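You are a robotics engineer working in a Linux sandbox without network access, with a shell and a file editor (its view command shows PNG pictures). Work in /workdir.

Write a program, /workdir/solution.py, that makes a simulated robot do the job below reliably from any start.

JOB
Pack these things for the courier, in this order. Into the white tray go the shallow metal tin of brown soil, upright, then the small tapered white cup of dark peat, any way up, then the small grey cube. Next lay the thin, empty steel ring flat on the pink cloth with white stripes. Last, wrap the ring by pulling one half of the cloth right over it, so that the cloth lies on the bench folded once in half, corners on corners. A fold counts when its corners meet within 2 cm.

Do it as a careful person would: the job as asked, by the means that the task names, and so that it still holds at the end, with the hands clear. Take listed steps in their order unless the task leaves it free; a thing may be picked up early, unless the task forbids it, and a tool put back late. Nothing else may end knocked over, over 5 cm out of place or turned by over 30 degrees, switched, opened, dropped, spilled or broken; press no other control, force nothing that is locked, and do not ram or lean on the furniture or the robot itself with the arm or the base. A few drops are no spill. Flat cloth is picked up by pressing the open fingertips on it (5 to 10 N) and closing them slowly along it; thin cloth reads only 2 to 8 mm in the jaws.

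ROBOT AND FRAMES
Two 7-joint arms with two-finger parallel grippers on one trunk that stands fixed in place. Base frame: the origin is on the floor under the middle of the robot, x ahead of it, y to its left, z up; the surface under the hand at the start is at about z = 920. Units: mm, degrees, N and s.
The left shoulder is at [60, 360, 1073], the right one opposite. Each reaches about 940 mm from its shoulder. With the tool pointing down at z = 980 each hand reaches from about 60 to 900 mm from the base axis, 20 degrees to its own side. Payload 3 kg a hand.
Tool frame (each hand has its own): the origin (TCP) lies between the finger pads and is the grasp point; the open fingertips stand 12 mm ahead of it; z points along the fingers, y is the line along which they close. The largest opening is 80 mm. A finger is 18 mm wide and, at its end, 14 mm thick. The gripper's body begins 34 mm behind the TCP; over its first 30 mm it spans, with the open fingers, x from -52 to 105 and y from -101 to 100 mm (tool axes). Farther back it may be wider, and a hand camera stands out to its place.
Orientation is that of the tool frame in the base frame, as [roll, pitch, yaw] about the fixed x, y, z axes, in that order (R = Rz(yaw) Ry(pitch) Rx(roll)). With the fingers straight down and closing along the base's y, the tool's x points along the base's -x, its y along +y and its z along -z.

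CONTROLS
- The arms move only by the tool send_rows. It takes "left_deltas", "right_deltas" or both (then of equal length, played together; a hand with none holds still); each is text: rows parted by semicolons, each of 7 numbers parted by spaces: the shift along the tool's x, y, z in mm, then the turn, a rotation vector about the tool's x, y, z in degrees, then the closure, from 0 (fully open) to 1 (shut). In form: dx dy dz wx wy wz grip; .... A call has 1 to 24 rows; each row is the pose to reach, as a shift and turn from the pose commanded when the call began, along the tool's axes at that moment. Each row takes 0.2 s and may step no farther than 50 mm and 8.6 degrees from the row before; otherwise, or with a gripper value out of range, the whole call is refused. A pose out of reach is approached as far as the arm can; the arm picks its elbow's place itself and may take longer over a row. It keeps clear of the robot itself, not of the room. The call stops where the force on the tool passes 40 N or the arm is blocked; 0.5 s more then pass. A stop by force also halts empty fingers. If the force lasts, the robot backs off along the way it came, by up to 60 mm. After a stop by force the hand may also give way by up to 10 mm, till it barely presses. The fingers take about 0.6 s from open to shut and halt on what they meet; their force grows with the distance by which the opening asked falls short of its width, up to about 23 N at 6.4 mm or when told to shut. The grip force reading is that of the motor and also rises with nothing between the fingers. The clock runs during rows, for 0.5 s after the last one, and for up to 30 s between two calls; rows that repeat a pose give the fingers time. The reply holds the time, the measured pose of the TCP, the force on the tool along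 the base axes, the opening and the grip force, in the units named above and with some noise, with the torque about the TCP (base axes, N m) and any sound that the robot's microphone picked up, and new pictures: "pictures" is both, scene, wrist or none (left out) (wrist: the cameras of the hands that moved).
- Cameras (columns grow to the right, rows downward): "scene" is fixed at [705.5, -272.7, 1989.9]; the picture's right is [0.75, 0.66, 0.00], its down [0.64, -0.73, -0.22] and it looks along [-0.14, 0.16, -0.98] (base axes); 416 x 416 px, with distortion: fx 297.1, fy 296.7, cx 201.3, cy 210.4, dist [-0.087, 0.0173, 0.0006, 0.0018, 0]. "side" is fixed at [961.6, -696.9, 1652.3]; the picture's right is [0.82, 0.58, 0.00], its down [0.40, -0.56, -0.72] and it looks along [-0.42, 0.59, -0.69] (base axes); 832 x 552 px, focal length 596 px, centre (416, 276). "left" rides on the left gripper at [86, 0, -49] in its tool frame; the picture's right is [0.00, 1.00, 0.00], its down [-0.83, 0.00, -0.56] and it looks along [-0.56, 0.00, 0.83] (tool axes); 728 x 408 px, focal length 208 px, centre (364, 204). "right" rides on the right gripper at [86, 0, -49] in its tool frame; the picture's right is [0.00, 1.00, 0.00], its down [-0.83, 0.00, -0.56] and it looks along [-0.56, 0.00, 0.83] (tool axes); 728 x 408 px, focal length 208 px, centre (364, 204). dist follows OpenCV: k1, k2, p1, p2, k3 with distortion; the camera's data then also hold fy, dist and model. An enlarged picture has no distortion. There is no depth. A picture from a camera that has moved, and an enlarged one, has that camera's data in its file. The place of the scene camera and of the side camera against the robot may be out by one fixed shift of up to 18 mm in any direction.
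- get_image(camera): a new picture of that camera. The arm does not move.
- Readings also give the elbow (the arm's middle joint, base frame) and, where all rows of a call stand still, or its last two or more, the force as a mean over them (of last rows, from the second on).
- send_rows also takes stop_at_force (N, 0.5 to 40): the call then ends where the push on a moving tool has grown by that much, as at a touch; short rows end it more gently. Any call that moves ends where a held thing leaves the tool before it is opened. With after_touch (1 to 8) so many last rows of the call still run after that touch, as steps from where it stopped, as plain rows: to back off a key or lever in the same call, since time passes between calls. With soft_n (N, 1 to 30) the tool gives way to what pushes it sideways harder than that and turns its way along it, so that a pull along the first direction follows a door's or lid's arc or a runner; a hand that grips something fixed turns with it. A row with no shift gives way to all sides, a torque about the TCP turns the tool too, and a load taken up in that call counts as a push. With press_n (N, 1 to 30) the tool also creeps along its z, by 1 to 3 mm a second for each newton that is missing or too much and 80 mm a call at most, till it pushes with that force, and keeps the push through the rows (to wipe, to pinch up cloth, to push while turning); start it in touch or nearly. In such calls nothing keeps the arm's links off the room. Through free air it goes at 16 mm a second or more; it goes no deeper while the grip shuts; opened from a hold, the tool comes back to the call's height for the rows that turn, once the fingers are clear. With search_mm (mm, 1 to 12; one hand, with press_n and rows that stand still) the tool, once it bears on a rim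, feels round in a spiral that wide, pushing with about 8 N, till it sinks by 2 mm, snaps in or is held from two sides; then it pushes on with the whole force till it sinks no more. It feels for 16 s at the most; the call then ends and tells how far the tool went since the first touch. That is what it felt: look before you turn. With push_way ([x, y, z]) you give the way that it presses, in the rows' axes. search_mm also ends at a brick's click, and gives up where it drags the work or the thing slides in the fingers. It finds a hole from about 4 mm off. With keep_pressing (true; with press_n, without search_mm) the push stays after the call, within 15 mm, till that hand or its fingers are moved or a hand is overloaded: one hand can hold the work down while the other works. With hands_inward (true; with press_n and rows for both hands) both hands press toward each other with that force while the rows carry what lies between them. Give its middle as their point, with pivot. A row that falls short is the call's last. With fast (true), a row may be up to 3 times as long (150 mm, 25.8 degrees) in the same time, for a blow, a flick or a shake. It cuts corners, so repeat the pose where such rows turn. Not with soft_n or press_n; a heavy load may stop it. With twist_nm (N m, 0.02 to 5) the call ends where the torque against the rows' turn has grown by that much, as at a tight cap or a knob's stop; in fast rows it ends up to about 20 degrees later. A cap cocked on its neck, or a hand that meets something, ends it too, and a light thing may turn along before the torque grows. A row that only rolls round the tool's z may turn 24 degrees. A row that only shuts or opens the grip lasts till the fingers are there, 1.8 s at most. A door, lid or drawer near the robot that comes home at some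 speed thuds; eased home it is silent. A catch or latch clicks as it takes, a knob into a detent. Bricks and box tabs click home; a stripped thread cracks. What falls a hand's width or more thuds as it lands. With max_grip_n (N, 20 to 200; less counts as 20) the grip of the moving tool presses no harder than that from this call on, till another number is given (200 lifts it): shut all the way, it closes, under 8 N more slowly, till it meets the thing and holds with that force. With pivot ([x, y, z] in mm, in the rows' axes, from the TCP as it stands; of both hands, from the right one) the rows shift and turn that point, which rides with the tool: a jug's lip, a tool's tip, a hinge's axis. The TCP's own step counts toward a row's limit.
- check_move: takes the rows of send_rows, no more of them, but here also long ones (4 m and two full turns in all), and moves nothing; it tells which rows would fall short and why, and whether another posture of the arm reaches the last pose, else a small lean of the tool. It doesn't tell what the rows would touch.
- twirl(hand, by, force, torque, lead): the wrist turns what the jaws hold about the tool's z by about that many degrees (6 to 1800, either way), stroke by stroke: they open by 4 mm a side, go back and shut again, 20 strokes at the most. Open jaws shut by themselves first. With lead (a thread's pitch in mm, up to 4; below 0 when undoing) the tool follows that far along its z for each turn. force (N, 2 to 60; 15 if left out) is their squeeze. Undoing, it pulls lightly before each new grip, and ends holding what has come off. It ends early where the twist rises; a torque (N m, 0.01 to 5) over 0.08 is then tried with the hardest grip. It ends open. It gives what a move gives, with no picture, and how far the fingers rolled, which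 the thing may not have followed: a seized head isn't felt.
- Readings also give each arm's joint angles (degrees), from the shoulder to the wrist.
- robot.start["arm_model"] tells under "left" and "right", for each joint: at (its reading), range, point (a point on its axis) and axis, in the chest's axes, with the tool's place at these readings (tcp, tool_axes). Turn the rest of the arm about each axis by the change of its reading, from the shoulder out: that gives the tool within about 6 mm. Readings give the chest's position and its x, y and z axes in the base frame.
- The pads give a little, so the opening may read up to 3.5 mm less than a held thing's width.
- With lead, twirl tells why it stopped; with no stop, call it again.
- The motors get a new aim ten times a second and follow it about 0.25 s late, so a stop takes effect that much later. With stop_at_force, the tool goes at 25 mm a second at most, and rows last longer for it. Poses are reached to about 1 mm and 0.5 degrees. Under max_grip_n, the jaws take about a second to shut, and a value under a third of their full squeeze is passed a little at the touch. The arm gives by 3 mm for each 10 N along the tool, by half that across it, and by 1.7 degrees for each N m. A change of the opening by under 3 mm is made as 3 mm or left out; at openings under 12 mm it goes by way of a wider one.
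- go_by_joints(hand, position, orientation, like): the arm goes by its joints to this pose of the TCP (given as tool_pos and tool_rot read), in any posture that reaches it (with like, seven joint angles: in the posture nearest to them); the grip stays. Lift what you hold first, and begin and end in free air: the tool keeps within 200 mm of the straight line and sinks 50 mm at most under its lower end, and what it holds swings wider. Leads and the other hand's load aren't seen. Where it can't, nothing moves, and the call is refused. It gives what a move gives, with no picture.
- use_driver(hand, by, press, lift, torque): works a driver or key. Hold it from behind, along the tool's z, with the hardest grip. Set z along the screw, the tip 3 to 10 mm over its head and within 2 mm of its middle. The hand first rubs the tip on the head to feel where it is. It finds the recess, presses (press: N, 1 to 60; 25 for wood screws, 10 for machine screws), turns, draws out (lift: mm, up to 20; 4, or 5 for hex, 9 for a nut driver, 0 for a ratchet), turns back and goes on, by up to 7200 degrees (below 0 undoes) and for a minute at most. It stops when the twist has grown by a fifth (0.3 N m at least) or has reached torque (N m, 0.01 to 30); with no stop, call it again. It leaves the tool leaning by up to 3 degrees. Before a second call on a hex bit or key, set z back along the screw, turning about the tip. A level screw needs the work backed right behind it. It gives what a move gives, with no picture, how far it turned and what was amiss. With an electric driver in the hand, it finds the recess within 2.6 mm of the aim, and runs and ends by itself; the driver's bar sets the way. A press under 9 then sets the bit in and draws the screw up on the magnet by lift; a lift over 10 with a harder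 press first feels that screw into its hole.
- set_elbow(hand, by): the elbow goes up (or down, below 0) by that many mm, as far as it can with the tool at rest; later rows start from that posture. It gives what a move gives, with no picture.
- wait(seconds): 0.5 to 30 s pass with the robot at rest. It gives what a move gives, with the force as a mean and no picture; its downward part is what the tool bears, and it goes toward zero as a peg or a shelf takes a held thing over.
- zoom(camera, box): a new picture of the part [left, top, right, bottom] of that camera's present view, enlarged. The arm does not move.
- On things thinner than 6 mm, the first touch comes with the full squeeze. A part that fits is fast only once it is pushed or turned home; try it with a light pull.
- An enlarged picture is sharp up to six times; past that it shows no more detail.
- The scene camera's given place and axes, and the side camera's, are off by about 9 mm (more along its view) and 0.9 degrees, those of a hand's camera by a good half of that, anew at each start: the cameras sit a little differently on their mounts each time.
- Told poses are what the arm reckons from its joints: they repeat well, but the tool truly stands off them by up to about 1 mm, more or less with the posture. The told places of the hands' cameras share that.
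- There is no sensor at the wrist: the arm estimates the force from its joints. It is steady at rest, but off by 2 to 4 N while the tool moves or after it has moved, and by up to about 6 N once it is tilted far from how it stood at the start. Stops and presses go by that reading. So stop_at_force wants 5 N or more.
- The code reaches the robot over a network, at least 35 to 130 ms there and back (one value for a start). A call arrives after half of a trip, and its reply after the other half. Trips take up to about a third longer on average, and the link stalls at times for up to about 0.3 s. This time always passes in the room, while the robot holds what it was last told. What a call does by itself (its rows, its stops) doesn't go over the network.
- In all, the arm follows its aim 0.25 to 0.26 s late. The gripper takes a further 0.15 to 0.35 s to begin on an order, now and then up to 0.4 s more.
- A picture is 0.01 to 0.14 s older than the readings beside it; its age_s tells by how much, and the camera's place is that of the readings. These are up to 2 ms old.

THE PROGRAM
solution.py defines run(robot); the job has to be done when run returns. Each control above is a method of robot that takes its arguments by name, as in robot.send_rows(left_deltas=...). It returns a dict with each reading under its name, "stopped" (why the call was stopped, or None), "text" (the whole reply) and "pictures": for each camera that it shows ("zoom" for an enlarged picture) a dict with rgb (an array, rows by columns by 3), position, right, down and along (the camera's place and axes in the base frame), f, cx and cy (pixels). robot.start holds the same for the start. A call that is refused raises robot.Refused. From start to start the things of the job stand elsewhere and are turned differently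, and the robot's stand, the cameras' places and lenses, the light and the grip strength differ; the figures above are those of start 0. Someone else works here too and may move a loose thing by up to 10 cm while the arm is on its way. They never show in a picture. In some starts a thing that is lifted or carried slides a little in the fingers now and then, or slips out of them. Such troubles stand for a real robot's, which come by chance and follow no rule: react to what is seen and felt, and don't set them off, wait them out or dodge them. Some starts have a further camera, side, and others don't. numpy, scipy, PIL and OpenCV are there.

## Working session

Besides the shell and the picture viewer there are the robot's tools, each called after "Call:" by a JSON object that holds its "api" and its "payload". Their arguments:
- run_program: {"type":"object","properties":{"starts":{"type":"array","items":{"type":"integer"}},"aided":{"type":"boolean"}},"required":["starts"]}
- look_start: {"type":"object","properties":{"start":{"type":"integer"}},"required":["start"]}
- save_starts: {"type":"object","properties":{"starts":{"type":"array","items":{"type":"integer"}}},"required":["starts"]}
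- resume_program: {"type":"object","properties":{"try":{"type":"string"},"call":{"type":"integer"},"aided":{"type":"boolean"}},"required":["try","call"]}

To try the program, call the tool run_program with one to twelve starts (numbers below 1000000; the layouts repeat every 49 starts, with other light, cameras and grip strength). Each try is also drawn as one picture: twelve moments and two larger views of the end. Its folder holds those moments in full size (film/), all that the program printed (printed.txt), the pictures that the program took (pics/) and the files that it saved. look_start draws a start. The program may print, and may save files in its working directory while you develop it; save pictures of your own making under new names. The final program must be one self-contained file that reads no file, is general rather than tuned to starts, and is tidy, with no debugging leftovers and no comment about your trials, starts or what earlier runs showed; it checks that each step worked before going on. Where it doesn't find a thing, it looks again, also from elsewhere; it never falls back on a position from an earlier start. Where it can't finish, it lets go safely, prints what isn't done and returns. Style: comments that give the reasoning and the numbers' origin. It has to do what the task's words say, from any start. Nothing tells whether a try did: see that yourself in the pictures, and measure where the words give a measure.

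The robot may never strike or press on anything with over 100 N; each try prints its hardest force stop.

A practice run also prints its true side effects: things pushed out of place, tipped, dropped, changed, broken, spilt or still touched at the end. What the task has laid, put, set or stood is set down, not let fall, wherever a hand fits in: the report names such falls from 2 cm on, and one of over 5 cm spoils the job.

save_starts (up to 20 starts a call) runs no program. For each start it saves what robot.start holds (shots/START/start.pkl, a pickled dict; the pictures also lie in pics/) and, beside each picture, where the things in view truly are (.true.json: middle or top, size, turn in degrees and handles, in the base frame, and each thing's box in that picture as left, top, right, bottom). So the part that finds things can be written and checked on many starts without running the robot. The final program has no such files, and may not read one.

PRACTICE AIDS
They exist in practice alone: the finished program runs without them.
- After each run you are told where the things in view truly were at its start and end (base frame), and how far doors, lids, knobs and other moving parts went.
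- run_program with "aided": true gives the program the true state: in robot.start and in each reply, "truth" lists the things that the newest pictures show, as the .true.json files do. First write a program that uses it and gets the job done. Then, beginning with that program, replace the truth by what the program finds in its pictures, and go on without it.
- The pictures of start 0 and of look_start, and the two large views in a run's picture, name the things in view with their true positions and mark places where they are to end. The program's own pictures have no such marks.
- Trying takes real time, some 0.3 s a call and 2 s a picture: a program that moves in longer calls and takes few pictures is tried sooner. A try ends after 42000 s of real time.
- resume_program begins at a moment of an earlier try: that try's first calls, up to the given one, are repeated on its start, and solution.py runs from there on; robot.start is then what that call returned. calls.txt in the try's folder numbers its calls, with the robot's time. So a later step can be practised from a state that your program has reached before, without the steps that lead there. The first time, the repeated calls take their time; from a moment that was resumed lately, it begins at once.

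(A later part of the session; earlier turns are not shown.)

```bash
cd /workdir; sed -n 1011,1500p solution.py
```

```text
        start = self.pose[hand]
        # 7 N is just over what the force reading is off by while the arm moves.
        self.play({hand: steps([start, at_height(pose, start[2] - 5), pose], (5, 3, 80))}, stop_at_force=7)
        return self.pose[hand][2] - pose[2]

    def jaws(self, hand, opening, **options):
        """Open or shut the jaws; such a row lasts till they are there. Returns their width."""
        self.play({hand: opened(self.pose[hand], opening)[None]}, **options)
        return self.width(hand)

    def parts(self):
        """The convex parts of both arms, for leaving them out of pictures."""
        parts = []
        ball = grid(*[(-55, 55)] * 3)  # the links are about 110 mm thick
        for hand, pose in self.pose.items():
            held = [] if self.load[hand] is None else [self.load[hand]]
            parts += [carried(part, pose) for part in fingers(self.width(hand)) + BODY + held]
            # The last joint tells which way the wrist lies. The forearm bows round it on the inner side.
            flange, last = pose[:3] - 207 * axes(pose)[:, 2], self.reading[hand + "_joint angles"][6]
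            back, outward = heading(np.array([last, last + 90])) * (1, SIDE[hand]) @ axes(pose).T[:2]
            elbow, joint = np.array(self.reading[hand + "_elbow"]), flange + 88 * back
            bow = joint - 75 * outward
            for link in ([SHOULDER[hand], elbow], [elbow, joint, bow, (elbow + 2 * bow) / 3], [joint, flange]):
                parts.append(np.vstack([point + ball for point in link]))
        return parts

    def view(self, hand, picture=None):
        picture = picture or self.robot.get_image(camera=hand)["pictures"][hand]
        return View(self.cameras[hand], picture, self.parts())

    def scene_view(self, middle, half):
        """The scene camera's view of a square of the bench; enlarged, it has no distortion."""
        scene = self.scene
        corners = np.c_[middle + grid((-half, half), (-half, half)), np.full(4, BENCH)] - scene["position"]
        q = corners @ np.array([scene["right"], scene["down"], scene["along"]]).T
        pixels = (scene["f"] * q[:, :2] / q[:, 2:] + [scene["cx"], scene["cy"]]).clip(0, scene["rgb"].shape[1::-1])
        box = [int(value) for value in (*pixels.min(0), *pixels.max(0))]
        return View(self.cameras["scene"], self.robot.zoom(camera="scene", box=box)["pictures"]["zoom"], self.parts())


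# ---------------------------------------------------------------- planning

HOPELESS = 80  # a cost that means a collision of some millimetres, or a pose out of reach
GRAZE = 25  # the cost of a gap of 1 mm; any nearer, a finger may catch the wall that a fallen thing lies at
HOVER = 45  # from this far over a thing the hand's camera sees all of its top
CARRY = 45  # a load's foot goes this far over the bench: 15 mm over the tray's rim
TILTS = (0, 10, 20, 30, 40, -10, -15, -20, -30)  # leaning clears the rail and lengthens the reach


def crowding(points, obstacles, margin=5.0):
    """A cost for each set of points: 30 for a touch, and a third of that for each margin more."""
    return sum(30 * np.exp(-obstacle.gap(points).min(-1) / margin) for obstacle in obstacles)


def arm_crowding(hand, poses, obstacles, margin=5.0, load=None):
    """The crowding of the hand and the forearm at each pose, the bench's share included."""
    points = hand_points(poses[:, 5].max())
    body = carried(np.vstack(BODY), poses)
    bench = 30 * np.exp((BENCH - body[..., 2].min(-1)) / margin)
    points = carried(points if load is None else np.vstack([points, load]), poses)
    standing = [obstacle for obstacle in obstacles if not isinstance(obstacle, Column)]
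    return bench + crowding(points, obstacles, margin) + crowding(forearm(hand, poses), standing, margin)


def grip_crowding(hand, grips, kind, obstacles):
    """At a grip the room that the fingers sweep counts too, or they might close over the tray's thin wall."""
    swept = np.vstack(fingers(2 * kind.half[1]) + fingers(2 * kind.half[1] + 14))
    return arm_crowding(hand, grips, obstacles, load=swept)


def cheapest(poses, costs, rest):
    """The best pose, with its cost. The dear rest of the cost is reckoned only where it can matter."""
    order, best = np.argsort(costs), (np.inf, None)
    for start in range(0, len(order), 100):
        batch = order[start:start + 100]
        if costs[batch[0]] > min(best[0], HOPELESS):
            break
        totals = costs[batch] + rest(poses[batch])
        if totals.min() < min(best[0], HOPELESS):
            best = totals.min(), poses[batch[totals.argmin()]]
    return best


def best_grip(hand, thing, tilt, obstacles):
    """The best pose with this tilt for taking hold of a thing, with its cost."""
    kind = thing.kind
    # Beside the rail a thing may be taken off its middle, and one with sides also a little askew:
    # the jaws then turn it square.
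    if kind.period:
        side, skew, offset = grid(range(0, 360, 90), range(-20, 21, 5), range(-20, 21, 5)).T
        yaw, slant = thing.yaw + side + skew, np.radians(abs(skew))
        # A lying cup is rather taken across its axis. Its ends slant, so it is 12 mm longer in the jaws.
        endwise = kind.lying * (side % 180 > 0)
        width = 2 * (kind.half[1] / np.cos(slant) + (abs(offset) + 9) * np.tan(slant)) + 12 * endwise
        costs = 0.25 * abs(skew) + 0.05 * offset ** 2 + 12 * endwise  # held off its middle, it may swing out
        costs += HOPELESS * ((width > 70) | kind.lying & (abs(offset) > 5))
    else:
        yaw, offset = grid(range(0, 360, 10), (-6, 0, 6)).T
        width, costs = np.full(len(yaw), 2 * kind.half[1]), abs(offset)
    lean = np.radians(abs(tilt))
    floor = thing.foot
    # The cube is tall enough to be taken over the tray's rim, where the jaws can't catch the wall along with it.
    if kind is CUBE and any(isinstance(tray, Thing) and tray.kind is TRAY and tray.gap(thing.points()).min() < 25
                            for tray in obstacles):
        floor = BENCH + TRAY.height
    z = max(thing.foot + kind.grip, floor + 12 * np.cos(lean) + 9.5 * np.sin(lean) + 4)  # the tips stay 4 mm up
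    poses = np.c_[thing.xy + offset[:, None] * heading(yaw), np.tile([z, 0, tilt], (len(yaw), 1)),
                  np.minimum(width + 16, 80)]
    poses[:, 3] = yaw
    poses = unwound(hand, poses)
    # With the camera's side down, the camera sees the thing at a poor angle.
    costs = costs + strain(hand, poses) + max(0.06 * tilt, -0.2 * tilt) + 0.004 * abs(twist(hand, poses))

    def rest(batch):
        tight = grip_crowding(hand, batch, kind, obstacles)
        tight += HOPELESS * kind.lying * (tight > GRAZE)
        return tight + crowding(carried(np.vstack(BODY), batch), [thing], 2.5)

    return cheapest(poses, costs, rest)


def holding(thing, grip, pose):
    """The thing as it stands when the hand that took it at the grip is at this pose."""
    turn = pose[3] - grip[3]
    return replace(thing, xy=pose[:2] + spin(turn) @ (thing.xy - grip[:2]), yaw=thing.yaw + turn,
                   foot=thing.foot + pose[2] - grip[2])


def load_points(thing, grip):
    return (thing.points() - grip[:3]) @ axes(grip)


def best_set_down(hand, thing, grip, places, obstacles, reserved):
    """The best pose, with its cost, for setting a held thing down on one of the places.

    The tilt stays that of the grip, so the thing stays upright. The reserved things aren't
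    there yet: the fingers may use their room, the thing may not.
    """
    number, turn = grid(range(len(places)), range(0, 360, 15)).T
    offset = norm(thing.xy - grip[:2]) * heading(bearing(thing.xy - grip[:2]) + turn)
    poses = np.tile(opened(grip, 2 * thing.kind.half[1] + 10), (len(turn), 1))
    poses[:, :2] = places[number.astype(int), :2] - offset
    poses[:, 2] += places[0, 2] - thing.foot
    poses[:, 3] += turn
    poses = unwound(hand, poses)
    load = load_points(thing, grip)
    tips = np.vstack(fingers(poses[0, 5]))[::2]
    costs = (strain(hand, poses) + 0.006 * abs(poses[:, 3] - grip[3])
             + crowding(carried(load, poses), [*obstacles, *reserved], 4)
             + 0.5 * crowding(carried(tips, poses), obstacles, 4))
    return cheapest(poses, costs, lambda batch: arm_crowding(hand, batch, obstacles, 4))


def best_transfer(thing, places, obstacles, reserved, barred):
    """The hand, the grip and the pose for setting down that serve best together."""
    grips = [(*best_grip(hand, thing, tilt, obstacles), hand) for hand in HANDS for tilt in TILTS
             if (hand, tilt) not in barred]
    best = (np.inf, None)
    for cost, grip, hand in sorted(grips, key=lambda option: option[0]):
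        cost += 0.02 * max(0, -SIDE[hand] * thing.xy[1])  # each hand rather keeps to its side
        if cost < best[0] - 1:
            more, end = best_set_down(hand, thing, grip, places, obstacles, reserved)
            best = min(best, (cost + more, hand, grip, end), key=lambda option: option[0])
    if best[1] is None:
        raise Trouble(f"no hand has the room and the reach for the {thing.kind.name}")
    return best[1:]


def best_peek(thing, yaws, obstacles):
    """The hand and the pose over a fallen thing, at one of these yaws. The camera sees the side that faces it."""
    def cost(option):
        hand, pose = option
        return strain(hand, pose) + arm_crowding(hand, pose[None], obstacles)[0]

    return min(((hand, unwound(hand, np.r_[thing.xy, thing.foot + thing.kind.height + HOVER, yaw, 0, 80]))
                for hand in HANDS for yaw in yaws), key=cost)


def best_righting(thing, place, obstacles):
    """The hand, the shape between its jaws, the grip and the pose for setting a thing down with its x upward.

    The jaws take it across and swing it about their own line, as far as the hand clears the bench.
    The tin tips onto its base past 25 degrees, the cube past 45; the farther it is swung, the softer it settles.
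    From upside down the tin takes two goes, and the first has to pass 65 degrees to lay it on its side.
    Where it has rolled against something, the first go only carries it into the open, by its ends.
    """
    swings = [(180, -15, 50), (180, 0, 50), (0, 40, -25), (0, 20, -25)]  # the camera's side, and two tilts
    if thing.kind is CUBE:
        swings = [(180, -25, 50), (0, 50, -25)]
    elif thing.kind is UPTURNED_TIN:
        swings = [(side, *tilts) for side in range(0, 360, 20) for tilts in ((-25, 50), (50, -25))]
    elif thing.kind is LYING_TIN:
        swings += [(side, tilt, tilt) for side in (90, 270) for tilt in (-15, 0, 20)]
    options = []
    # A higher grip clears the tray's rim, but holds less surely.
    for hand, (side, tilt, swung), higher in itertools.product(HANDS, swings, (0, 5, 10)):
        held = ENDWISE_TIN if swung == tilt else thing.kind
        grip = np.r_[thing.xy, thing.foot + held.grip + higher, thing.yaw + side, tilt, 2 * held.half[1] + 14]
        z = CLOTH_TOP + higher + (held.grip if held is ENDWISE_TIN else 25)
        poses = unwound(hand, [grip, *(np.r_[place, z, yaw, swung, 80] for yaw in range(0, 360, 15))])
        tight = grip_crowding(hand, poses[:1], held, obstacles)[0]
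        if tight < GRAZE:
            costs = strain(hand, poses) + 0.006 * abs(poses[:, 3] - poses[0, 3]) - 0.1 * abs(swung - tilt)
            ends = costs[1:] + arm_crowding(hand, poses[1:], obstacles)
            cost = costs[0] + tight + ends.min() + 2 * higher + 10 * (held is ENDWISE_TIN)
            options.append((cost, hand, held, poses[0], poses[1 + ends.argmin()]))
    cost, *best = min(options, key=lambda option: option[0], default=[np.inf])
    if cost > HOPELESS:
        raise Trouble(f"the {thing.kind.name} has fallen where no hand can stand it up")
    return best


def route(hand, start, goal, obstacles, least=0, load=None, ground=None):
    """A path from pose to pose, as low and short as leaves room: up, across by one bend, and down.

    It rises by least or more. A load rather stays over the ground, a hull known to be bench.
    """
    way = goal - start
    aside = heading(bearing(way) + 90)
    rises = [rise for rise in (0, 15, 35, 60, 100, 150) if rise >= least]
    options = []
    for rise, along, swerve, turn in grid(rises, (0.2, 0.5, 0.8), range(-150, 151, 50), (0, 0.5, 1)):
        z = min(start[2], goal[2]) + rise
        bend = np.r_[start[:2] + along * way[:2] + swerve * aside, max(z, start[2] + along * way[2]),
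                     start[3:5] + turn * way[3:5], goal[5]]
        path = [at_height(start, max(start[2], z)), bend, at_height(goal, max(goal[2], z)), goal]
        legs = np.diff([start, *path], axis=0)
        cost = 0.15 * np.maximum(norm(legs[:, :3]) / STEADY[0], norm(legs[:, 3:5]) / STEADY[1]).sum() + 0.02 * rise
        if load is not None:  # what slips falls far from a height, and farther past the bench's edge
            cost += 0.3 * rise + max(0, (ground.equations @ np.r_[bend[:2], 1]).max())
        options.append((cost, path))
    ends = np.array([start, goal])  # what is tight there can't be helped
    tight, strained = arm_crowding(hand, ends, obstacles, 7, load).max(), strain(hand, ends).max()
    best = (np.inf, None)
    for cost, path in sorted(options, key=lambda option: option[0]):
        if cost > best[0] - 1:
            break
        poses = steps(path[:3], (20, 12, 80))
        crowd = arm_crowding(hand, poses, obstacles, 7, load)
        cost += max(crowd.max() - tight, 0) + 0.1 * crowd.sum() + 3 * max(strain(hand, poses).max() - strained, 0)
        best = min(best, (cost, path), key=lambda option: option[0])
    return best[1]


def best_hook(ring, obstacles):
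    """The hand and the two poses for hooking a fingertip into a far ring and drawing it nearer."""
    options = []
    for hand in HANDS:
        way = ring.xy - SHOULDER[hand][:2]
        # By the arm's model, a tilt of 50 gives the longest reach that keeps the hand off the bench:
        # 930 mm. The tips' lower edge, 15 mm under the TCP, then dips 8 mm in behind the near wall.
        reach = min(norm(way) - 18, 928)
        poses = unwound(hand, [np.r_[SHOULDER[hand][:2] + (reach - drawn) * unit(way), BENCH + RING.height + 7,
                                     bearing(way) + 180, 50, 0] for drawn in (0, 30, 60)])
        # The forearm lies low then, and must not pass over the tray's load.
        cost = arm_crowding(hand, poses, obstacles).max() + 2 * (norm(way) - 18 - reach)
        options.append((cost, hand, poses[0], poses[-1]))
    cost, *best = min(options, key=lambda option: option[0])
    if cost > HOPELESS / 2:
        raise Trouble("the ring lies out of reach")
    return best


# Seats in the tray's frame. They leave each thing about 10 mm all round, and its fingers too.
SEATS = {TIN: (0, -36), CUP: (-45, 28), CUBE: (45, 28)}


def seats(tray, away, packed):
    """The things at their seats, mirrored to suit what is packed and keep the tall cube from a place."""
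    def mirrored(signs):
        return {kind: Thing(kind, tray.xy + spin(tray.yaw) @ (seat * signs), tray.yaw, TRAY_FLOOR)
                for kind, seat in SEATS.items()}

    def cost(things):
        return 5 * sum(norm(things[thing.kind].xy - thing.xy) for thing in packed) - norm(things[CUBE].xy - away)

    return min(map(mirrored, grid((-1, 1), (-1, 1))), key=cost)


def tray_places(tray, kind):
    """Places on the tray's floor where the thing fits."""
    room = np.subtract(TRAY.half, TRAY_WALL + kind.half[0] + 5)
    places = tray.xy + grid(*(np.linspace(-half, half, int(half / 4) + 1) for half in room)) @ spin(tray.yaw).T
    return np.c_[places, np.full(len(places), TRAY_FLOOR)]


class Fold:
    """One way of folding: for each hand, the corner that it takes and the one that this goes onto."""
    # The jaws close across the edge. The outer fingertip has to stand 0 to 7 mm on the cloth: with
    # less the cloth pleats, with more the tab that the pinch turns over won't open again.
    OPENING, EDGE_INSET = 28, 17
    SIDE_INSET = 30  # nearer to the side, the corner curls over
    # The fingertips, 12 mm below the TCP, pinch on the cloth, and let go high enough for the tab to
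    # drop out. The cloth that hangs from them then lays the pinched spot 17 mm ahead of the TCP.
    PINCH_Z, RELEASE_Z, LEAD = CLOTH_TOP + 12, CLOTH_TOP + 25, 17
    # The jaws then open to 40 mm and go on by this much, so that the rear finger strokes the tab flat.
    STROKE, STROKE_OPENING = 47, 40
    SPREAD = 8  # arched over the ring, the upper half draws each of its corners in by about this much
    ARC = 105  # the free half is 135 mm long; a lower arc leaves it slack, so the other half lies still

    def __init__(self, source, target):
        self.source, self.target = dict(zip(HANDS, source)), dict(zip(HANDS, target))
        self.middle = np.mean([source, target], (0, 1))
        self.inset = dict.fromkeys(HANDS, self.EDGE_INSET)  # of the pinch, from the corner
        # Cloth is never quite square, and doesn't shear: a half can only be mirrored in a crease.
        # The corners miss least if that is halfway between square to the sides and along the edges.
        along = unit(np.sum(target - source, 0))
        edge = unit(source[0] + target[0] - source[1] - target[1])
        self.way = unit(2 * along - (along @ edge) * edge)
        self.left = unit(edge - (edge @ self.way) * self.way)

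    def mirrored(self, place):
        return place - 2 * ((place - self.middle) @ self.way) * self.way

    def pose(self, hand, corner, along, z, tilt, opening):
        """A pose by a corner, with the jaws closing along the fold's way and the camera outward."""
        outward = SIDE[hand] * self.left
        xy = corner + along * self.way - self.SIDE_INSET * outward
        return unwound(hand, np.r_[xy, z, bearing(-outward), tilt, opening])

    def ends(self, hand, obstacles):
        """The cost, and the poses of the pinch and the release at the tilts that suit them best."""
        def best(corner, along, z, dislike, stroke):
            poses, strokes = (
                np.array([self.pose(hand, *place, tilt, opening) for tilt in range(-20, 21, 5)])
                for *place, opening in ((corner, along, z, self.OPENING),
                                        (corner + stroke, along, self.PINCH_Z, self.STROKE_OPENING)))
            costs = dislike * abs(poses[:, 4]) + np.max(
                [strain(hand, part) + arm_crowding(hand, part, obstacles) for part in (poses, strokes)], 0)
            return costs.min(), poses[costs.argmin()]

        source, inset = self.source[hand], self.inset[hand]
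        cost, pinch = best(source, inset, self.PINCH_Z, 0.4, 0)
        stroke = self.STROKE * self.way + self.SPREAD * SIDE[hand] * self.left
        more, release = best(self.mirrored(source), -inset - self.LEAD, self.RELEASE_Z, 0.2, stroke)
        return cost + more, pinch, release

    def arc(self, pinch, release, first, last):
        """Poses along the arc from one angle to another, with the jaws shut."""
        angles = np.radians(np.linspace(first, last, int(abs(last - first) / 10) + 1))[:, None]
        poses = pinch + (release - pinch) * (1 - np.cos(angles)) / 2
        poses[:, 2] += self.ARC * np.sin(angles[:, 0])
        poses[:, 5] = 0
        return poses

    def ring_place(self):
        """On the half that stays, with its side 10 mm from the crease.

        There the cloth rises for the bend anyway. Nearer to the edge, the ring pulls the corners in.
        """
        return self.middle + (RING.half[0] + 10) * self.way


def folds(corners):
    """The ways of folding for which the hands stand side by side, each on its own side."""
    for i in range(4):
        a, b, c, d = np.roll(corners, i, 0)
        source, target = np.array([[a, b], [d, c]] if a[1] > b[1] else [[b, a], [c, d]])
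        if abs(bearing(source[0] - source[1]) - 90) < 60:
            yield Fold(source, target)


# ---------------------------------------------------------------- the job

# A score is the share of an outline that shows as an edge. Stray edges line up with under half of it.
FOUND, SURE = 0.47, 0.55
ALIKE = 0.8  # two looks at one face of the cube agree by 0.9 or more, two different faces by about 0.7 at most
FOLD_MISS = 20  # from the job sheet
EMPTY = 0.9  # jaws that have shut on nothing read less than this; thin cloth reads 2 mm or more
GRIP_REACH = 905  # from the shoulder, at a tilt of 40
PARK = {hand: np.array([330, 480 * SIDE[hand], 1220, -45 * SIDE[hand], 10, 80.0]) for hand in HANDS}
# Two stands for the first look, counted from the cloth's middle. They turn the cameras every
# way, which is what tells a mount's errors from the cloth's place.
STANDS = [{"left": (0, 180, 1260, -90, 25, 80), "right": (10, -300, 1260, 20, 15, 80)},
          {"left": (-120, 490, 1270, -10, 12, 80), "right": (0, -80, 1260, 90, 25, 80)}]


class Job:
    def __init__(self, robot):
        self.rig = Rig(robot)
        self.fixed = [Column(hand) for hand in HANDS]
        self.things = {}
        self.cloth = self.rail = None
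        self.ground = None  # the hull of what stands on the bench
        self.cube_top = None  # the marks on the face that the cube had up
        self.way = None  # the way in which the cloth's free half will go

    # ---- looking

    def obstacles(self, without=None):
        return self.fixed + [thing for kind, thing in self.things.items() if kind != without]

    def ways(self, goals):
        """The moves, one after another, that take the hands to these poses without their meeting."""
        rig = self.rig
        for least in (150, 0) if rig.knocks else (0, 150):  # after a knock they rather keep high
            paths = {hand: route(hand, rig.pose[hand], goal, self.obstacles(), least) for hand, goal in goals.items()}
            singly = [{hand: path} for hand, path in paths.items()]
            for stages in [[paths]] + [singly, singly[::-1]] * (len(paths) - 1):
                if rig.can_follow(*stages):
                    return stages
        raise Trouble("the arms find no way there")

    def go(self, goals):
        """Take empty hands to their poses. A hand that is given none gets out of the way."""
        rig = self.rig
        goals = {hand: unwound(hand, goals.get(hand, PARK[hand])) for hand in sorted(HANDS, key=goals.__contains__)}
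        for _ in range(3):
            left = {hand: goal for hand, goal in goals.items() if abs(goal - rig.pose[hand]).max() > 5}
            if not left or all(rig.tried(stage) for stage in self.ways(left)):
                return
        raise Trouble("the arms are held up on their way")

    def carry_route(self, hand, kind, load, start, end, before=()):
        """The lowest way that the arm can follow with a load, from one pose to just over another."""
        above = opened(at_height(end, end[2] + CARRY - (kind is not RING) * (TRAY_FLOOR - BENCH)), 0)
        for least in (0, 60, 100, 150):
            path = route(hand, start, above, self.obstacles(kind), least, load, self.ground)
            if self.rig.can_follow({hand: [*before, start, *path, end]}):
                return path
        raise Trouble(f"the arm finds no way for the {kind.name}")

    def look(self, middle, *hands):
        return [self.rig.view(hand) for hand in hands] + [self.rig.scene_view(middle, 230)]

    def note(self, thing):
        """Keep a thing's place. What lies in the tray goes along with it."""
        tray = self.things.get(TRAY)
        inside = tray and {kind: other for kind, other in {**self.things, thing.kind: thing}.items()
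                           if kind is not TRAY and tray.beside(other.xy) < 0}
        if inside and thing.kind is TRAY:
            turn = wrap(thing.yaw - tray.yaw, TRAY.period)
            for kind, other in inside.items():
                xy = thing.xy + spin(turn) @ (other.xy - tray.xy)
                self.things[kind] = replace(other, xy=xy, yaw=other.yaw + turn)
        self.things[thing.kind] = replace(thing, foot=TRAY_FLOOR if thing.kind in (inside or ()) else BENCH)

    def update(self, views, middle, held=None):
        """Note where the things near this place are now. Returns the kinds that were seen."""
        seen = []
        for kind in sorted(self.things, key=lambda kind: kind is not TRAY):
            old = self.things[kind]
            if kind != held and old.beside(middle) < 200:
                others = [thing for thing in self.things.values() if thing.kind != held]
                new = spot(old.kind, views, old.xy, 125, others, old.foot)
                # A lying thing's outline is plainer, and other edges mimic it better.
                needed, share = (SURE, 0.5) if old.kind.lying else (FOUND, 0.85)
                if new.score > needed:
                    self.note(new)
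                    seen.append(kind)
                # What is mostly hidden matches poorly, but still about the best where it was.
                elif spot(old.kind, views, old.xy, 4, [], old.foot).score > max(0.18, share * new.score):
                    seen.append(kind)
        return seen

    def look_round(self):
        """Look at the cloth from all sides till the cameras agree on it. Returns the views and its middle."""
        rig = self.rig
        views = [rig.view(hand, rig.reading["pictures"][hand]) for hand in HANDS]
        views.append(rig.scene_view(AREA_MIDDLE, 450))
        for _ in range(3):
            for stand in STANDS:
                corners = pink_corners(views, AREA_MIDDLE, AREA_HALF, 3)
                middle = AREA_MIDDLE if corners is None else corners.mean(0)
                rig.tried({hand: [drawn_in(hand, np.r_[middle, 0, 0, 0, 0] + pose)] for hand, pose in stand.items()})
                views += [rig.view(hand) for hand in HANDS] + [rig.scene_view(AREA_MIDDLE, 450)]
            if calibrate(views, middle):
                return views, middle
            views = views[-3:]  # the cloth may have been moved between two looks
        raise Trouble("the cameras do not agree on the cloth")

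    def survey(self):
        """Calibrate the cameras, and find the cloth, the things and what is in the way."""
        rig = self.rig
        views, middle = self.look_round()
        self.cloth = Cloth(views, middle)
        self.rail = rail = find_rail([view for view in views if view.camera is not rig.cameras["scene"]])
        for kind in (TRAY, TIN, CUBE, RING, CUP):  # the cup, as the easiest to mistake, comes last
            thing = spot(kind, views, AREA_MIDDLE, AREA_HALF, self.things.values())
            if thing.score > FOUND:
                self.things[kind] = thing
        known = [thing.beside for thing in self.things.values()] + ([rail.gap] if rail else [])
        known.append(lambda cells: norm(cells[..., :2] - middle) - 200)
        self.fixed += ([rail] if rail else []) + find_clutter(views, known)
        standing = [*self.things.values(), *([rail] if rail else [])]
        self.ground = ConvexHull([*self.cloth.corners, *(thing.xy for thing in standing)])

    def look_down(self, place, number=0):
        """Look at a place from high up; with each number from another side."""
        hand = HANDS[int(place[1] < 0)]
```

```bash
cd /workdir; sed -n 1501,2020p solution.py
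```

```text
        way = place - SHOULDER[hand][:2]
        stand = SHOULDER[hand][:2] + way * np.clip(norm(way), 330, 600) / norm(way)
        with suppress(Trouble):  # from wherever the hand gets to, it still sees much
            # With a tilt of 25 the camera looks nearly straight down, from 60 mm beside the TCP.
            self.go({hand: np.r_[stand, 1150, bearing(way) - SIDE[hand] * 45 * (number % 3), 25, 80]})
        return self.look(place, hand)

    def best_match(self, kind, views, place):
        """The best match round a place for a thing, however it lies. A socket on the rail is none."""
        matches = [spot(shape, views, place, 190, self.things.values()) for shape in SHAPES.get(kind, [kind])]
        matches = [thing for thing in matches if not self.rail or self.rail.gap(np.r_[thing.xy, BENCH]) > 0]
        return max(matches, key=lambda thing: thing.score, default=Thing(kind, place))

    def search(self, kind):
        """Look for a thing, standing or fallen: round its last place, then all over the bench."""
        places = [self.things[kind].xy] if kind in self.things else []
        views, doubtful = [], []
        for number, place in enumerate([*places, *places, *grid((450, 750), (300, 0, -300))]):
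            views += self.look_down(place, number)
            self.update(views[-2:], place, kind)
            thing = self.best_match(kind, views, place)
            # Seen from one side only, a glare can pass for a thing.
            if thing.score > (FOUND if number else SURE):
                return self.note(thing)
            doubtful += [thing] if number else []
        # White on white, a lying cup shows only its shaded side: a third of its outline.
        if kind == CUP and TRAY in self.things:
            thing = spot(LYING_CUP, views, self.things[TRAY].xy, 70, self.things.values())
            if thing.score > 0.32:
                print("The cup is nowhere else, and shows faintly at the tray.")
                return self.note(thing)
        thing = max(doubtful, key=lambda thing: thing.score)
        # From high up, metal that mirrors the cloth shows as little. The look from near by will tell.
        if thing.score < (0.32 if thing.kind.lying else 0.4):
            raise Trouble(f"the {kind.name} is not to be seen")
        print(f"The {kind.name} shows only faintly.")
        return self.note(thing)

    def in_place(self, kind):
        thing = self.things[kind]
        if kind is RING:
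            fold = self.fold()
            along, across = (thing.xy - fold.ring_place()) @ spin(bearing(fold.way))
            return -7 < along < 12 and abs(across) < 25  # off the crease, but not much farther than planned
        return not thing.kind.upset and self.things[TRAY].beside(thing.points()).max() < 0

    # ---- moving things

    def places(self, kind):
        """Where the thing may be set down, and the seats that it has to leave free."""
        if kind is RING:
            return np.r_[self.fold().ring_place(), BENCH + 1][None], []
        tray = self.things[TRAY]
        packed = [self.things[other] for other in list(SEATS)[:list(SEATS).index(kind)]]
        later = list(SEATS)[len(packed) + 1:]
        chosen = seats(tray, self.cloth.middle, packed)
        return tray_places(tray, kind), [chosen[other] for other in later]

    def draw_ring_nearer(self):
        rig, ring = self.rig, self.things[RING]
        hand, hook, drawn = best_hook(ring, self.obstacles(RING))
        self.go({hand: at_height(hook, hook[2] + 30)})
        rig.lower(hand, hook)
        rig.play({hand: steps([rig.pose[hand], at_height(drawn, rig.pose[hand][2])], GENTLE)}, stop_at_force=10)
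        self.rise(hand, RING)
        if RING not in self.update(self.look(ring.xy, hand), ring.xy):
            self.search(RING)

    def stand_tin_up(self):
        """Stand it on the cloth, the one place that is sure to have room for a leaning hand."""
        tin = self.things[TIN]
        hand, pose = best_peek(tin, (tin.yaw, tin.yaw + 180), self.obstacles(TIN))
        self.go({hand: pose})
        views = self.look(tin.xy, hand)
        seen = self.update(views, tin.xy)
        if TIN not in seen or self.things[TIN].score < FOUND or norm(self.things[TIN].xy - tin.xy) > 25:
            return self.search(TIN)
        tin = soil_ahead(self.things[TIN], views[0]) if tin.kind is LYING_TIN else self.things[TIN]
        hand, held, grip, end = best_righting(tin, self.cloth.middle, self.obstacles(TIN))
        self.go({hand: at_height(grip, pose[2])})
        with suppress(Trouble):  # the next look tells whether it worked
            self.take(hand, held, grip)
        self.unload(hand, held, end)
        if held is ENDWISE_TIN or held is UPTURNED_TIN:  # it should lie on its side now, and is best seen from near by
            return self.note(Thing(LYING_TIN, end[:2], end[3] + 90 * (held is ENDWISE_TIN)))
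        self.search(TIN)

    def next_cube_move(self, failed):
        """Go over the cube. Returns a hand, its grip and a pose that help to right it; None if it is upright."""
        hand, grip = self.approach(CUBE, failed)
        cube, middle, obstacles = self.things[CUBE], self.cloth.middle, self.obstacles(CUBE)
        top = likeness(self.cube_top, cube_marks(self.rig.view(hand), cube, cube.yaw, 0))
        if top > ALIKE:
            return None
        if norm(cube.xy - middle) > 60:  # on the cloth there is room to look and to lean on all sides
            end = best_set_down(hand, cube, grip, np.r_[middle, CLOTH_TOP][None], obstacles, [])[1]
            if end is None:
                raise Trouble("there is no room for the cube on the cloth")
            return hand, grip, end
        sides = {}
        for yaw in cube.yaw + np.arange(0, 360, 90):
            hand, pose = best_peek(cube, [yaw], obstacles)
            self.go({hand: pose})
            sides[yaw + 180] = likeness(self.cube_top, cube_marks(self.rig.view(hand), cube, yaw, -90))
            if sides[yaw + 180] > ALIKE:
                break
        # If no side is the old top, that is underneath, and any roll brings it to a side.
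        hand, _, grip, end = best_righting(replace(cube, yaw=max(sides, key=sides.get)), middle, obstacles)
        self.go({hand: at_height(grip, pose[2])})
        return hand, grip, end

    def turn_cube_back(self):
        """The cube may have tumbled in its fall. Roll it till the face that was on top is there again."""
        failed = []
        for _ in range(7):  # a move into the open, two rolls, the last look, and three to spare
            try:
                move = self.next_cube_move(failed)
            except Trouble as trouble:
                break
            if move is None:
                return
            hand, grip, end = move
            print("The cube lies on another face than it did.")
            try:
                self.take(hand, CUBE, grip)
            except Trouble:
                failed.append((hand, grip))
            self.unload(hand, CUBE, end)
            self.search(CUBE)
        print("Not sure that the cube is the same way up as before; it is packed as it lies.")

    def approach(self, kind, failed):
        """Bring a hand over the thing and see that it is still there. Returns the hand and its grip.

        Grips that the arm can't make are added to the failed ones.
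        """
        for _ in range(10):
            planned = self.things[kind]
            if kind is RING and min(norm(planned.xy - SHOULDER[hand][:2]) for hand in HANDS) > GRIP_REACH:
                self.draw_ring_nearer()
                continue
            if planned.kind.upset:
                self.stand_tin_up()
                continue
            places, reserved = self.places(kind)
            barred = [(hand, grip[4]) for hand, grip in failed if planned.beside(grip) < 0]
            hand, grip, end = best_transfer(planned, places, self.obstacles(kind), reserved, barred)
            try:
                self.go({hand: at_height(grip, planned.foot + kind.height + HOVER)})
                self.carry_route(hand, kind, load_points(planned, grip), at_height(grip, grip[2] + CARRY), end, [grip])
            except Trouble:
                failed.append((hand, grip))
                continue
            if kind not in self.update(self.look(planned.xy, hand), planned.xy):
                self.search(kind)
                continue
            thing = self.things[kind]
            shift = np.r_[thing.xy - planned.xy, 0, wrap(thing.yaw - planned.yaw, kind.period or 360), 0, 0]
            # The plan leaves room for small shifts. A lying cup's yaw is known only to 10 degrees.
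            if norm(shift[:2]) < 8 and abs(shift[3]) < 8 + 10 * thing.kind.lying:
                return hand, grip + shift
        raise Trouble(f"could not get over the {kind.name}")

    def lift(self, hand, kind, grip):
        """Grip the thing and lift it. Returns by how much it then hangs lower than it should."""
        rig, thing = self.rig, self.things[kind]
        if rig.lower(hand, grip) > 3:
            raise Trouble(f"the hand met something on its way down to the {kind.name}")
        width = rig.jaws(hand, 0, max_grip_n=20 if kind is RING else 200)  # the thin ring gives
        # The pads give by up to 3.5 mm, and the cup is gripped under its rim or, lying, by its ends.
        if not -8 < width - 2 * kind.half[1] < (14 if kind is LYING_CUP else 4):
            raise Trouble(f"the jaws read {width:.0f} mm, which is not the {kind.name}")
        before, start = rig.view(hand), rig.pose[hand][:3]
        rig.load[hand] = load_points(thing, grip)
        self.carry(hand, kind, [opened(at_height(grip, grip[2] + CARRY), 0)], GENTLE)
        return sag(before, rig.view(hand), thing, rig.pose[hand][:3] - start)

    def take(self, hand, kind, grip):
        """Lift the thing, and again if it slides: it would drag the tray along, which it clears by only 15 mm."""
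        rig = self.rig
        for spare in (2, 1, 0):
            if self.lift(hand, kind, grip) < 8 or not spare:
                return
            print(f"Gripping anew: the {kind.name} has slid down in the fingers.")
            rig.lower(hand, opened(grip, 0))
            rig.jaws(hand, grip[5], max_grip_n=200)
            rig.load[hand] = None

    def carry(self, hand, kind, path, pace):
        self.rig.move({hand: path}, pace)
        if self.rig.width(hand) < kind.half[1]:
            raise Trouble(f"the {kind.name} slipped out of the fingers")

    def carry_to(self, hand, kind, pose):
        rig = self.rig
        self.carry(hand, kind, self.carry_route(hand, kind, rig.load[hand], rig.pose[hand], pose), STEADY)

    def put(self, hand, kind, grip):
        """Carry the thing to its place, see that the place is still there, and set it down."""
        rig, thing = self.rig, self.things[kind]
        stepped_back, felt = False, []
        for _ in range(6):
            places, reserved = self.places(kind)
            pose = best_set_down(hand, thing, grip, places, self.obstacles(kind), reserved + felt)[1]
            if pose is None:
                raise Trouble(f"there is no room to set the {kind.name} down")
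            self.carry_to(hand, kind, pose)
            views = self.look(pose[:2], hand)
            seen = self.update(views, pose[:2], kind)
            if kind is RING and not self.cloth_in_place(views):
                self.find_cloth(views)
            elif kind is not RING and TRAY not in seen and not stepped_back:
                self.carry_to(hand, kind, grip)  # the arm may hide the tray: step back for a clear view
                stepped_back = TRAY in self.update(self.look(pose[:2], hand), pose[:2], kind)
                if not stepped_back:
                    raise Lost("the tray is not where it was")
                continue
            if norm(self.places(kind)[0].mean(0) - places.mean(0)) > 5:
                stepped_back = False
                continue
            above = rig.pose[hand].copy()
            short = rig.lower(hand, opened(at_height(pose, pose[2] - 1), 0))
            if rig.width(hand) < kind.half[1]:
                raise Trouble(f"the {kind.name} slipped out of the fingers")
            if short < 18:  # it may have slid down in the fingers; the tray's rim is 26 mm high
                self.note(holding(thing, grip, pose))
                return self.release(hand, kind, pose[5])
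            # Something lies there that the load hid. Step back to see what; if nothing shows, keep off the spot.
            self.carry(hand, kind, [above], GENTLE)
            self.carry_to(hand, kind, grip)
            self.update(self.look(pose[:2], hand), pose[:2], kind)
            met = holding(thing, grip, pose)
            if crowding(met.points(), self.obstacles(kind)) < GRAZE:
                felt.append(met)
        raise Trouble(f"the place for the {kind.name} is not clear")

    def release(self, hand, kind, opening):
        rig = self.rig
        rig.jaws(hand, max(opening, rig.width(hand) + 8), max_grip_n=200)
        rig.load[hand] = None
        self.rise(hand, kind)

    def rise(self, hand, kind):
        pose = self.rig.pose[hand]
        path, pace = [at_height(pose, max(pose[2], BENCH + kind.height + HOVER + 10))], (15, 3, 80)
        if not self.rig.tried({hand: path}, pace):  # one slip may stop two calls
            self.rig.move({hand: path}, pace)

    def unload(self, hand, kind, pose):
        """Set down at this pose what the hand still holds, if anything, and draw back."""
        rig = self.rig
        if rig.load[hand] is not None and rig.width(hand) > kind.half[1]:
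            with suppress(Trouble):
                self.carry(hand, kind, [at_height(rig.pose[hand], max(pose[2] + CARRY, rig.pose[hand][2]))], GENTLE)
                self.carry_to(hand, kind, pose)
                rig.lower(hand, opened(pose, 0))
            if rig.width(hand) > kind.half[1] and rig.pose[hand][2] > pose[2] + 18:
                raise Trouble(f"the {kind.name} can't be set down")
        if rig.load[hand] is not None:
            self.note(replace(self.things[kind], xy=rig.pose[hand][:2].copy()))
        if rig.width(hand) < kind.half[1]:  # empty jaws open only once they are clear of the thing
            self.rise(hand, kind)
        self.release(hand, kind, pose[5])

    def bring(self, kind):
        """One step of the packing: do it, look at the result, and do it again if need be."""
        for needed in (TRAY, kind):
            if needed not in self.things:
                self.search(needed)
        failed = []
        for _ in range(8):
            if self.in_place(kind):
                return
            hand, grip = self.approach(kind, failed)
            if self.in_place(kind):  # so the look from near by says
                return
            kind = self.things[kind].kind  # as it stands or lies now
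            if kind is CUBE and self.cube_top is None:
                self.cube_top = cube_marks(self.rig.view(hand), self.things[CUBE], self.things[CUBE].yaw, 0)
            try:
                self.take(hand, kind, grip)
                self.put(hand, kind, grip)
            except Trouble as trouble:
                print(f"Trying again: {trouble}.")
                lifted = self.rig.load[hand] is not None
                slipped = lifted and self.rig.width(hand) < kind.half[1]
                if not slipped and not isinstance(trouble, Lost):
                    failed.append((hand, grip))
                self.unload(hand, kind, grip)  # back where it came from
                self.search(TRAY if isinstance(trouble, Lost) else kind)
                if lifted and kind is CUBE and self.way is None:  # later the cloth isn't free for it
                    self.turn_cube_back()
                continue
            place = self.things[kind].xy
            seen = self.update(self.look(place, hand), place)
            if kind not in seen:
                self.search(kind)
            elif kind is not RING and TRAY not in seen:
                self.search(TRAY)
        if not self.in_place(kind):
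            raise Trouble(f"the {kind.name} would not stay where it was put")

    def pack(self, kind):
        """Put a thing into the tray. Before and after, see to any that should be there and isn't."""
        for due in 2 * list(SEATS)[:list(SEATS).index(kind) + 1]:
            self.bring(due)

    def check_tray(self):
        """A last look at the tray, as the arms have worked beside it since it was packed."""
        place = self.things[TRAY].xy
        seen = self.update(self.look_down(place), place)
        for kind in (TRAY, *SEATS):
            if kind not in seen:
                self.search(kind)
        self.pack(CUBE)

    def lay_ring(self):
        self.choose_fold()
        self.bring(RING)

    # ---- the cloth

    def cloth_in_place(self, views):
        shift = self.cloth.shift(views, self.cloth.middle, 190)
        return shift is not None and norm(shift) < 6

    def find_cloth(self, views=()):
        """Measure the cloth anew, from both sides with the hands that are free."""
        rig, middle = self.rig, self.cloth.middle
        free = [hand for hand in HANDS if rig.load[hand] is None]
        aside = 170 if len(free) == 2 else 300  # clear of a hand that holds the ring over the cloth
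        for yaw in (90, 45):  # in any one picture a finger may hide a corner
            for hand in free:
                pose = np.r_[middle + (0, SIDE[hand] * aside), 1260, -SIDE[hand] * yaw, 25, 80]
                rig.tried({hand: route(hand, rig.pose[hand], drawn_in(hand, pose), self.obstacles())})
            views = [*views, *self.look(middle, *free)]
        cloth = Cloth(views, middle)
        # With a side out by more than the fold may miss by, a pull would only crumple it.
        if abs(cloth.sides - self.cloth.sides.mean()).max() > FOLD_MISS:
            raise Trouble("the cloth no longer lies open and flat")
        self.cloth = cloth

    def choose_fold(self):
        """Choose the easiest fold that the two arms can make without meeting."""
        options = []
        for fold in folds(self.cloth.corners):
            ends = {hand: fold.ends(hand, self.obstacles(RING)) for hand in HANDS}
            # Of two that are alike, rather the one toward the robot.
            options.append((sum(end[0] for end in ends.values()) + 0.1 * fold.way[0], fold, ends))
        options.sort(key=lambda option: option[0])
        for cost, fold, ends in options + options[:1]:
            self.way = fold.way
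            if self.rig.can_follow({hand: [at_height(PARK[hand], 1250)] for hand in HANDS},
                                   {hand: [at_height(ends[hand][1], BENCH + 90)] for hand in HANDS},
                                   {hand: fold.arc(*ends[hand][1:], 0, 180)[::6] for hand in HANDS}):
                return

    def fold(self):
        return max(folds(self.cloth.corners), key=lambda fold: fold.way @ self.way)

    def over_corners(self):
        """Bring both hands over their corners and measure these from near by. Returns the fold."""
        for _ in range(3):
            fold = self.fold()
            self.go({hand: at_height(fold.ends(hand, self.obstacles(RING))[1], BENCH + 90) for hand in HANDS})
            views = self.look(fold.middle, *HANDS)
            self.update(views, fold.middle)
            if not self.cloth_in_place(views):
                self.find_cloth()
            elif not self.in_place(RING):
                self.bring(RING)
            else:
                for hand in HANDS:
                    edge = fold.pose(hand, fold.source[hand], 0, 0, 0, 0)[:2]
                    fold.inset[hand] -= self.cloth.bulge(views, edge, -fold.way)
                return fold
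        raise Trouble("the cloth and the ring do not lie still")

    def press(self, openings, force):
        """Press the fingertips of both hands on the cloth, for one row at each of these openings."""
        return self.rig.play({hand: np.array([opened(self.rig.pose[hand], opening) for opening in openings])
                              for hand in HANDS}, press_n=force)

    def pinch(self, opening):
        """Press the open fingertips on the cloth and shut them slowly along it."""
        self.press([opening] * 5, 7)
        openings = [*np.linspace(opening, 0, 9)[1:], 0]
        for _ in range(3):  # a call that is cut short leaves the jaws ajar, and their width then tells nothing
            if not self.press(openings, 7):
                return
            openings = [0] * 4

    def holds_cloth(self):
        return all(self.rig.width(hand) > EMPTY for hand in HANDS)

    def swing(self, fold, ends, first, last):
        self.rig.play({hand: steps([self.rig.pose[hand], *fold.arc(*ends[hand], first, last)], STEADY)
                       for hand in HANDS})

    def smooth(self, fold):
        """Let go, stroke the tabs open with the rear fingers, press their bends flat and draw the edge straight."""
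        rig, wide = self.rig, fold.STROKE_OPENING
        start = {hand: rig.pose[hand].copy() for hand in HANDS}

        def move(pace, *points):
            rig.move({hand: [np.r_[pose[:2] + along * fold.way, fold.PINCH_Z + up, pose[3:5], wide]
                             for along, up in points] for hand, pose in start.items()}, pace)

        # The rear fingertip goes from 20 mm behind the TCP onto the bend, 6 mm over the lower layer.
        move((10, 3, 12), (0, fold.RELEASE_Z - fold.PINCH_Z))
        move((14, 3, 30), (0, 6), (fold.STROKE, 6))
        self.press([wide] * 4, 7)
        # The lower layer is taut between the hands, so only the slack upper one goes along with them.
        rig.play({hand: np.linspace(pose, pose + np.r_[SIDE[hand] * fold.SPREAD * fold.left, 0, 0, 0, 0], 5)[1:]
                  for hand, pose in rig.pose.items()}, press_n=5)
        rig.move({hand: [at_height(pose, BENCH + 80)] for hand, pose in rig.pose.items()}, (20, 3, 30))

    def pull_over(self):
        """One try at the fold. Returns it with its corners as last seen, or None if a grip failed."""
        rig, fold = self.rig, self.over_corners()
        ends = {hand: fold.ends(hand, self.obstacles(RING))[1:] for hand in HANDS}
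        rig.move({hand: [at_height(ends[hand][0], fold.PINCH_Z + 4)] for hand in HANDS}, STEADY)
        self.pinch(fold.OPENING)
        if self.holds_cloth():
            self.swing(fold, ends, 20, 90)
        if self.holds_cloth():
            # The pinch drags the cloth along, by nearly half of the jaws' opening.
            views = self.look(fold.middle, *HANDS)
            for hand in HANDS:
                shift = self.cloth.shift(views, fold.target[hand])
                shift = -12 * fold.way if shift is None else shift
                ends[hand][1][:2] += shift
                fold.target[hand] = fold.target[hand] + shift
            self.swing(fold, ends, 100, 180)
        if self.holds_cloth():
            self.smooth(fold)
            return fold
        # Lay the cloth open again with whichever hand still has it.
        pinch, release = ends["left"]
        gone = np.clip((rig.pose["left"] - pinch)[:2] @ fold.way / norm((release - pinch)[:2]), 0, 1)
        if gone > 0.02:
            self.swing(fold, ends, np.degrees(np.arccos(1 - 2 * gone)), 20)
            rig.move({hand: [opened(at_height(ends[hand][0], fold.RELEASE_Z), 0)] for hand in HANDS}, STEADY)
        rig.move({hand: [opened(rig.pose[hand], 30), opened(at_height(rig.pose[hand], BENCH + 80), 30)]
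                  for hand in HANDS}, (20, 3, 12))
        return None

    def check_fold(self, fold):
        """Measure by how much the corners on each side miss each other, and see that the ring is hidden."""
        # The hands go back along their arc, which is known to be clear, to halfway down the sides.
        rig = self.rig
        rig.tried({hand: [fold.pose(hand, fold.target[hand], -70, BENCH + 160, *rig.pose[hand][4:])] for hand in HANDS})
        views = self.look(fold.middle + 75 * fold.way, *HANDS)
        for hand in HANDS:
            outward, target = SIDE[hand] * fold.left, fold.target[hand]
            corner = cloth_corner(views, target, outward + fold.way)
            beyond = pink_reach(views, target - 150 * fold.way - 35 * outward, -fold.way, 40)
            if corner is None or beyond is None:
                raise Trouble(f"the fold is not to be seen on the {hand}")
            # The outline shows only a top corner that sticks out. One that falls short is given away by
            # the crease: of the side's length, what isn't in the lower layer or the bend (4 mm) is on top.
            out = np.maximum([(corner - target) @ fold.way, (corner - target) @ outward], 0)
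            over = self.cloth.sides.mean() - 4 - 2 * (150 + beyond)
            miss = max(norm(out), abs(over))
            if miss > FOLD_MISS:
                raise Trouble(f"the cloth's corners on the {hand} miss each other by {miss:.0f} mm")
        if spot(RING, views, self.things[RING].xy, 125, []).score > FOUND:
            raise Trouble("the ring is not covered")

    def wrap_ring(self):
        for _ in range(4):
            if fold := self.pull_over():
                return self.check_fold(fold)
            print("Trying again: a hand lost the cloth.")
            self.find_cloth()
        raise Trouble("the fingers would not hold the cloth")

    def let_go(self):
        """Set down whatever is still held, open the jaws and raise the hands. Returns whether both are free."""
        rig, free = self.rig, True
        for hand in HANDS:
            if rig.pose[hand][5] == 0 and rig.width(hand) > EMPTY:
                short = rig.lower(hand, at_height(rig.pose[hand], BENCH + 18))
                if short > 3 and not rig.reading["stopped"]:
                    print(f"The {hand} hand can't set down what it holds, and keeps hold of it.")
                    free = False
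                    continue
                rig.jaws(hand, min(rig.width(hand) + 20, 80), max_grip_n=200)
            rig.load[hand] = None
            if rig.pose[hand][2] < BENCH + 150:
                rig.play({hand: steps([rig.pose[hand], at_height(rig.pose[hand], BENCH + 170)], STEADY)})
        return free


def run(robot):
    job = Job(robot)
    todo = [("finding the things", job.survey),
            ("the tin into the tray", lambda: job.pack(TIN)),
            ("the cup into the tray", lambda: job.pack(CUP)),
            ("the cube into the tray", lambda: job.pack(CUBE)),
            ("the ring onto the cloth", job.lay_ring),
            ("the fold over the ring", job.wrap_ring),
            ("the last look at the tray", job.check_tray)]
    repeated = None
    while todo:
        name, step = todo[0]
        try:
            step()
        except Exception as trouble:  # whatever went wrong, the hands still have to let go
            # Each step begins by looking, so it can be begun once more from whatever state is left.
            if not job.let_go() or not isinstance(trouble, Trouble) or name == repeated:
                print(f"Not done: {'; '.join(name for name, _ in todo)}. Reason: {trouble}.")
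                return
            print(f"Beginning again with {name}: {trouble}.")
            repeated = name
        else:
            print(f"Done: {todo.pop(0)[0]}.")
    job.let_go()
```

```bash
cd /workdir/dev; grep -n -A3 "move = self.next_cube_move" e_job.py; python - <<'E'
import ast,re,collections
src=open('final.py').read(); t=ast.parse(src)
# unused locals / args
for f in ast.walk(t):
    if isinstance(f,(ast.FunctionDef,)):
        st=set(); ld=set()
        for n in ast.walk(f):
            if isinstance(n,ast.Name): (ld if isinstance(n.ctx,ast.Load) else st).add(n.id)
            if isinstance(n,ast.ExceptHandler) and n.name: st.add(n.name)
            if isinstance(n,ast.AugAssign) and isinstance(n.target,ast.Name): ld.add(n.target.id)
        args={a.arg for a in f.args.args+f.args.kwonlyargs}
        un=(st|args)-ld-{'_','self'}
        if un: print(f.name,f.lineno,un)
words=collections.Counter(re.findall(r'[A-Za-z_]\w*',src))
for n in ast.walk(t):
    if isinstance(n,(ast.FunctionDef,ast.ClassDef)) and words[n.name]<2: print('unused def',n.name)
    if isinstance(n,ast.Name) and isinstance(n.ctx,ast.Store) and words[n.id]<2: print('unused name',n.id,n.lineno)
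    if isinstance(n,ast.Attribute) and isinstance(n.ctx,ast.Store) and words[n.attr]<2: print('unused attr',n.attr,n.lineno)
    if isinstance(n,ast.alias) and words[(n.asname or n.name).split('.')[-1]]<2: print('unused import',n.name)
E
cat build.py
```

```text
254:                move = self.next_cube_move(failed)
255-            except Trouble as trouble:
256-                log("cube trouble", trouble)
257-                break
turn_cube_back 1612 {'trouble'}
choose_fold 1843 {'cost'}
unused def __eq__
unused def __hash__
"""Concatenate the parts, drop the dev log lines, write /workdir/dev/final.py (copy it to solution.py by hand)."""
import re, ast, wrap
src=wrap.source(); lines=src.split('\n'); drop=set()
class V(ast.NodeVisitor):
    def generic_visit(s,n):
        for f in('body','orelse'):
            b=getattr(n,f,None)
            if isinstance(b,list):
                logs=[x for x in b if isinstance(x,ast.Expr) and isinstance(x.value,ast.Call) and getattr(x.value.func,'id','')=='log']
                for x in logs: drop.update(range(x.lineno-1,x.end_lineno))
                if logs and len(logs)==len(b): drop.update(range(n.lineno-1,n.end_lineno))
        super().generic_visit(n)
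V().visit(ast.parse(src))
out='\n'.join(l for i,l in enumerate(lines) if i not in drop)
out=re.sub(r'\n{4,}','\n\n\n',out); out=re.sub(r'(?<=[^\n])\n\n(?=(class|def) )','\n\n\n',out)
compile(out,'x','exec'); open('final.py','w').write(out); print(len(out.split('\n')),'lines, longest',max(map(len,out.split('\n'))))
```

```bash
cd /workdir/dev; grep -n -A5 "for cost, fold, ends in options" e_job.py; python - <<'E'
s=open('e_job.py').read()
s=s.replace('''            except Trouble as trouble:
                log("cube trouble", trouble)
                break''','''            except Trouble:
                break''')
s=s.replace('for cost, fold, ends in options + options[:1]:','for _, fold, ends in options + options[:1]:')
import re
i=s.index('for _, fold, ends in options'); print(s[i:i+700])
open('e_job.py','w').write(s)
E
```

```text
494:        for cost, fold, ends in options + options[:1]:
495-            self.way = fold.way
496-            log("fold option", cost, fold.way)
497-            if self.rig.can_follow({hand: [at_height(PARK[hand], 1250)] for hand in HANDS},
498-                                   {hand: [at_height(ends[hand][1], BENCH + 90)] for hand in HANDS},
499-                                   {hand: fold.arc(*ends[hand][1:], 0, 180)[::6] for hand in HANDS}):
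for _, fold, ends in options + options[:1]:
            self.way = fold.way
            log("fold option", cost, fold.way)
            if self.rig.can_follow({hand: [at_height(PARK[hand], 1250)] for hand in HANDS},
                                   {hand: [at_height(ends[hand][1], BENCH + 90)] for hand in HANDS},
                                   {hand: fold.arc(*ends[hand][1:], 0, 180)[::6] for hand in HANDS}):
                return

    def fold(self):
        return max(folds(self.cloth.corners), key=lambda fold: fold.way @ self.way)

    def over_corners(self):
        """Bring both hands over their corners and measure these from near by. Returns the fold."""
        for _ in range(3)
```

```bash
cd /workdir/dev; sed -i 's/log("fold option", cost, fold.way)/log("fold option", fold.way)/' e_job.py; python wrap.py; python build.py; diff final.py ../data/final060.py; cp final.py ../solution.py; cp final.py ../data/final061.py
```

```text
frozen
2019 lines, longest 120
1618c1618
<             except Trouble:
---
>             except Trouble as trouble:
1851c1851
<         for _, fold, ends in options + options[:1]:
---
>         for cost, fold, ends in options + options[:1]:
```

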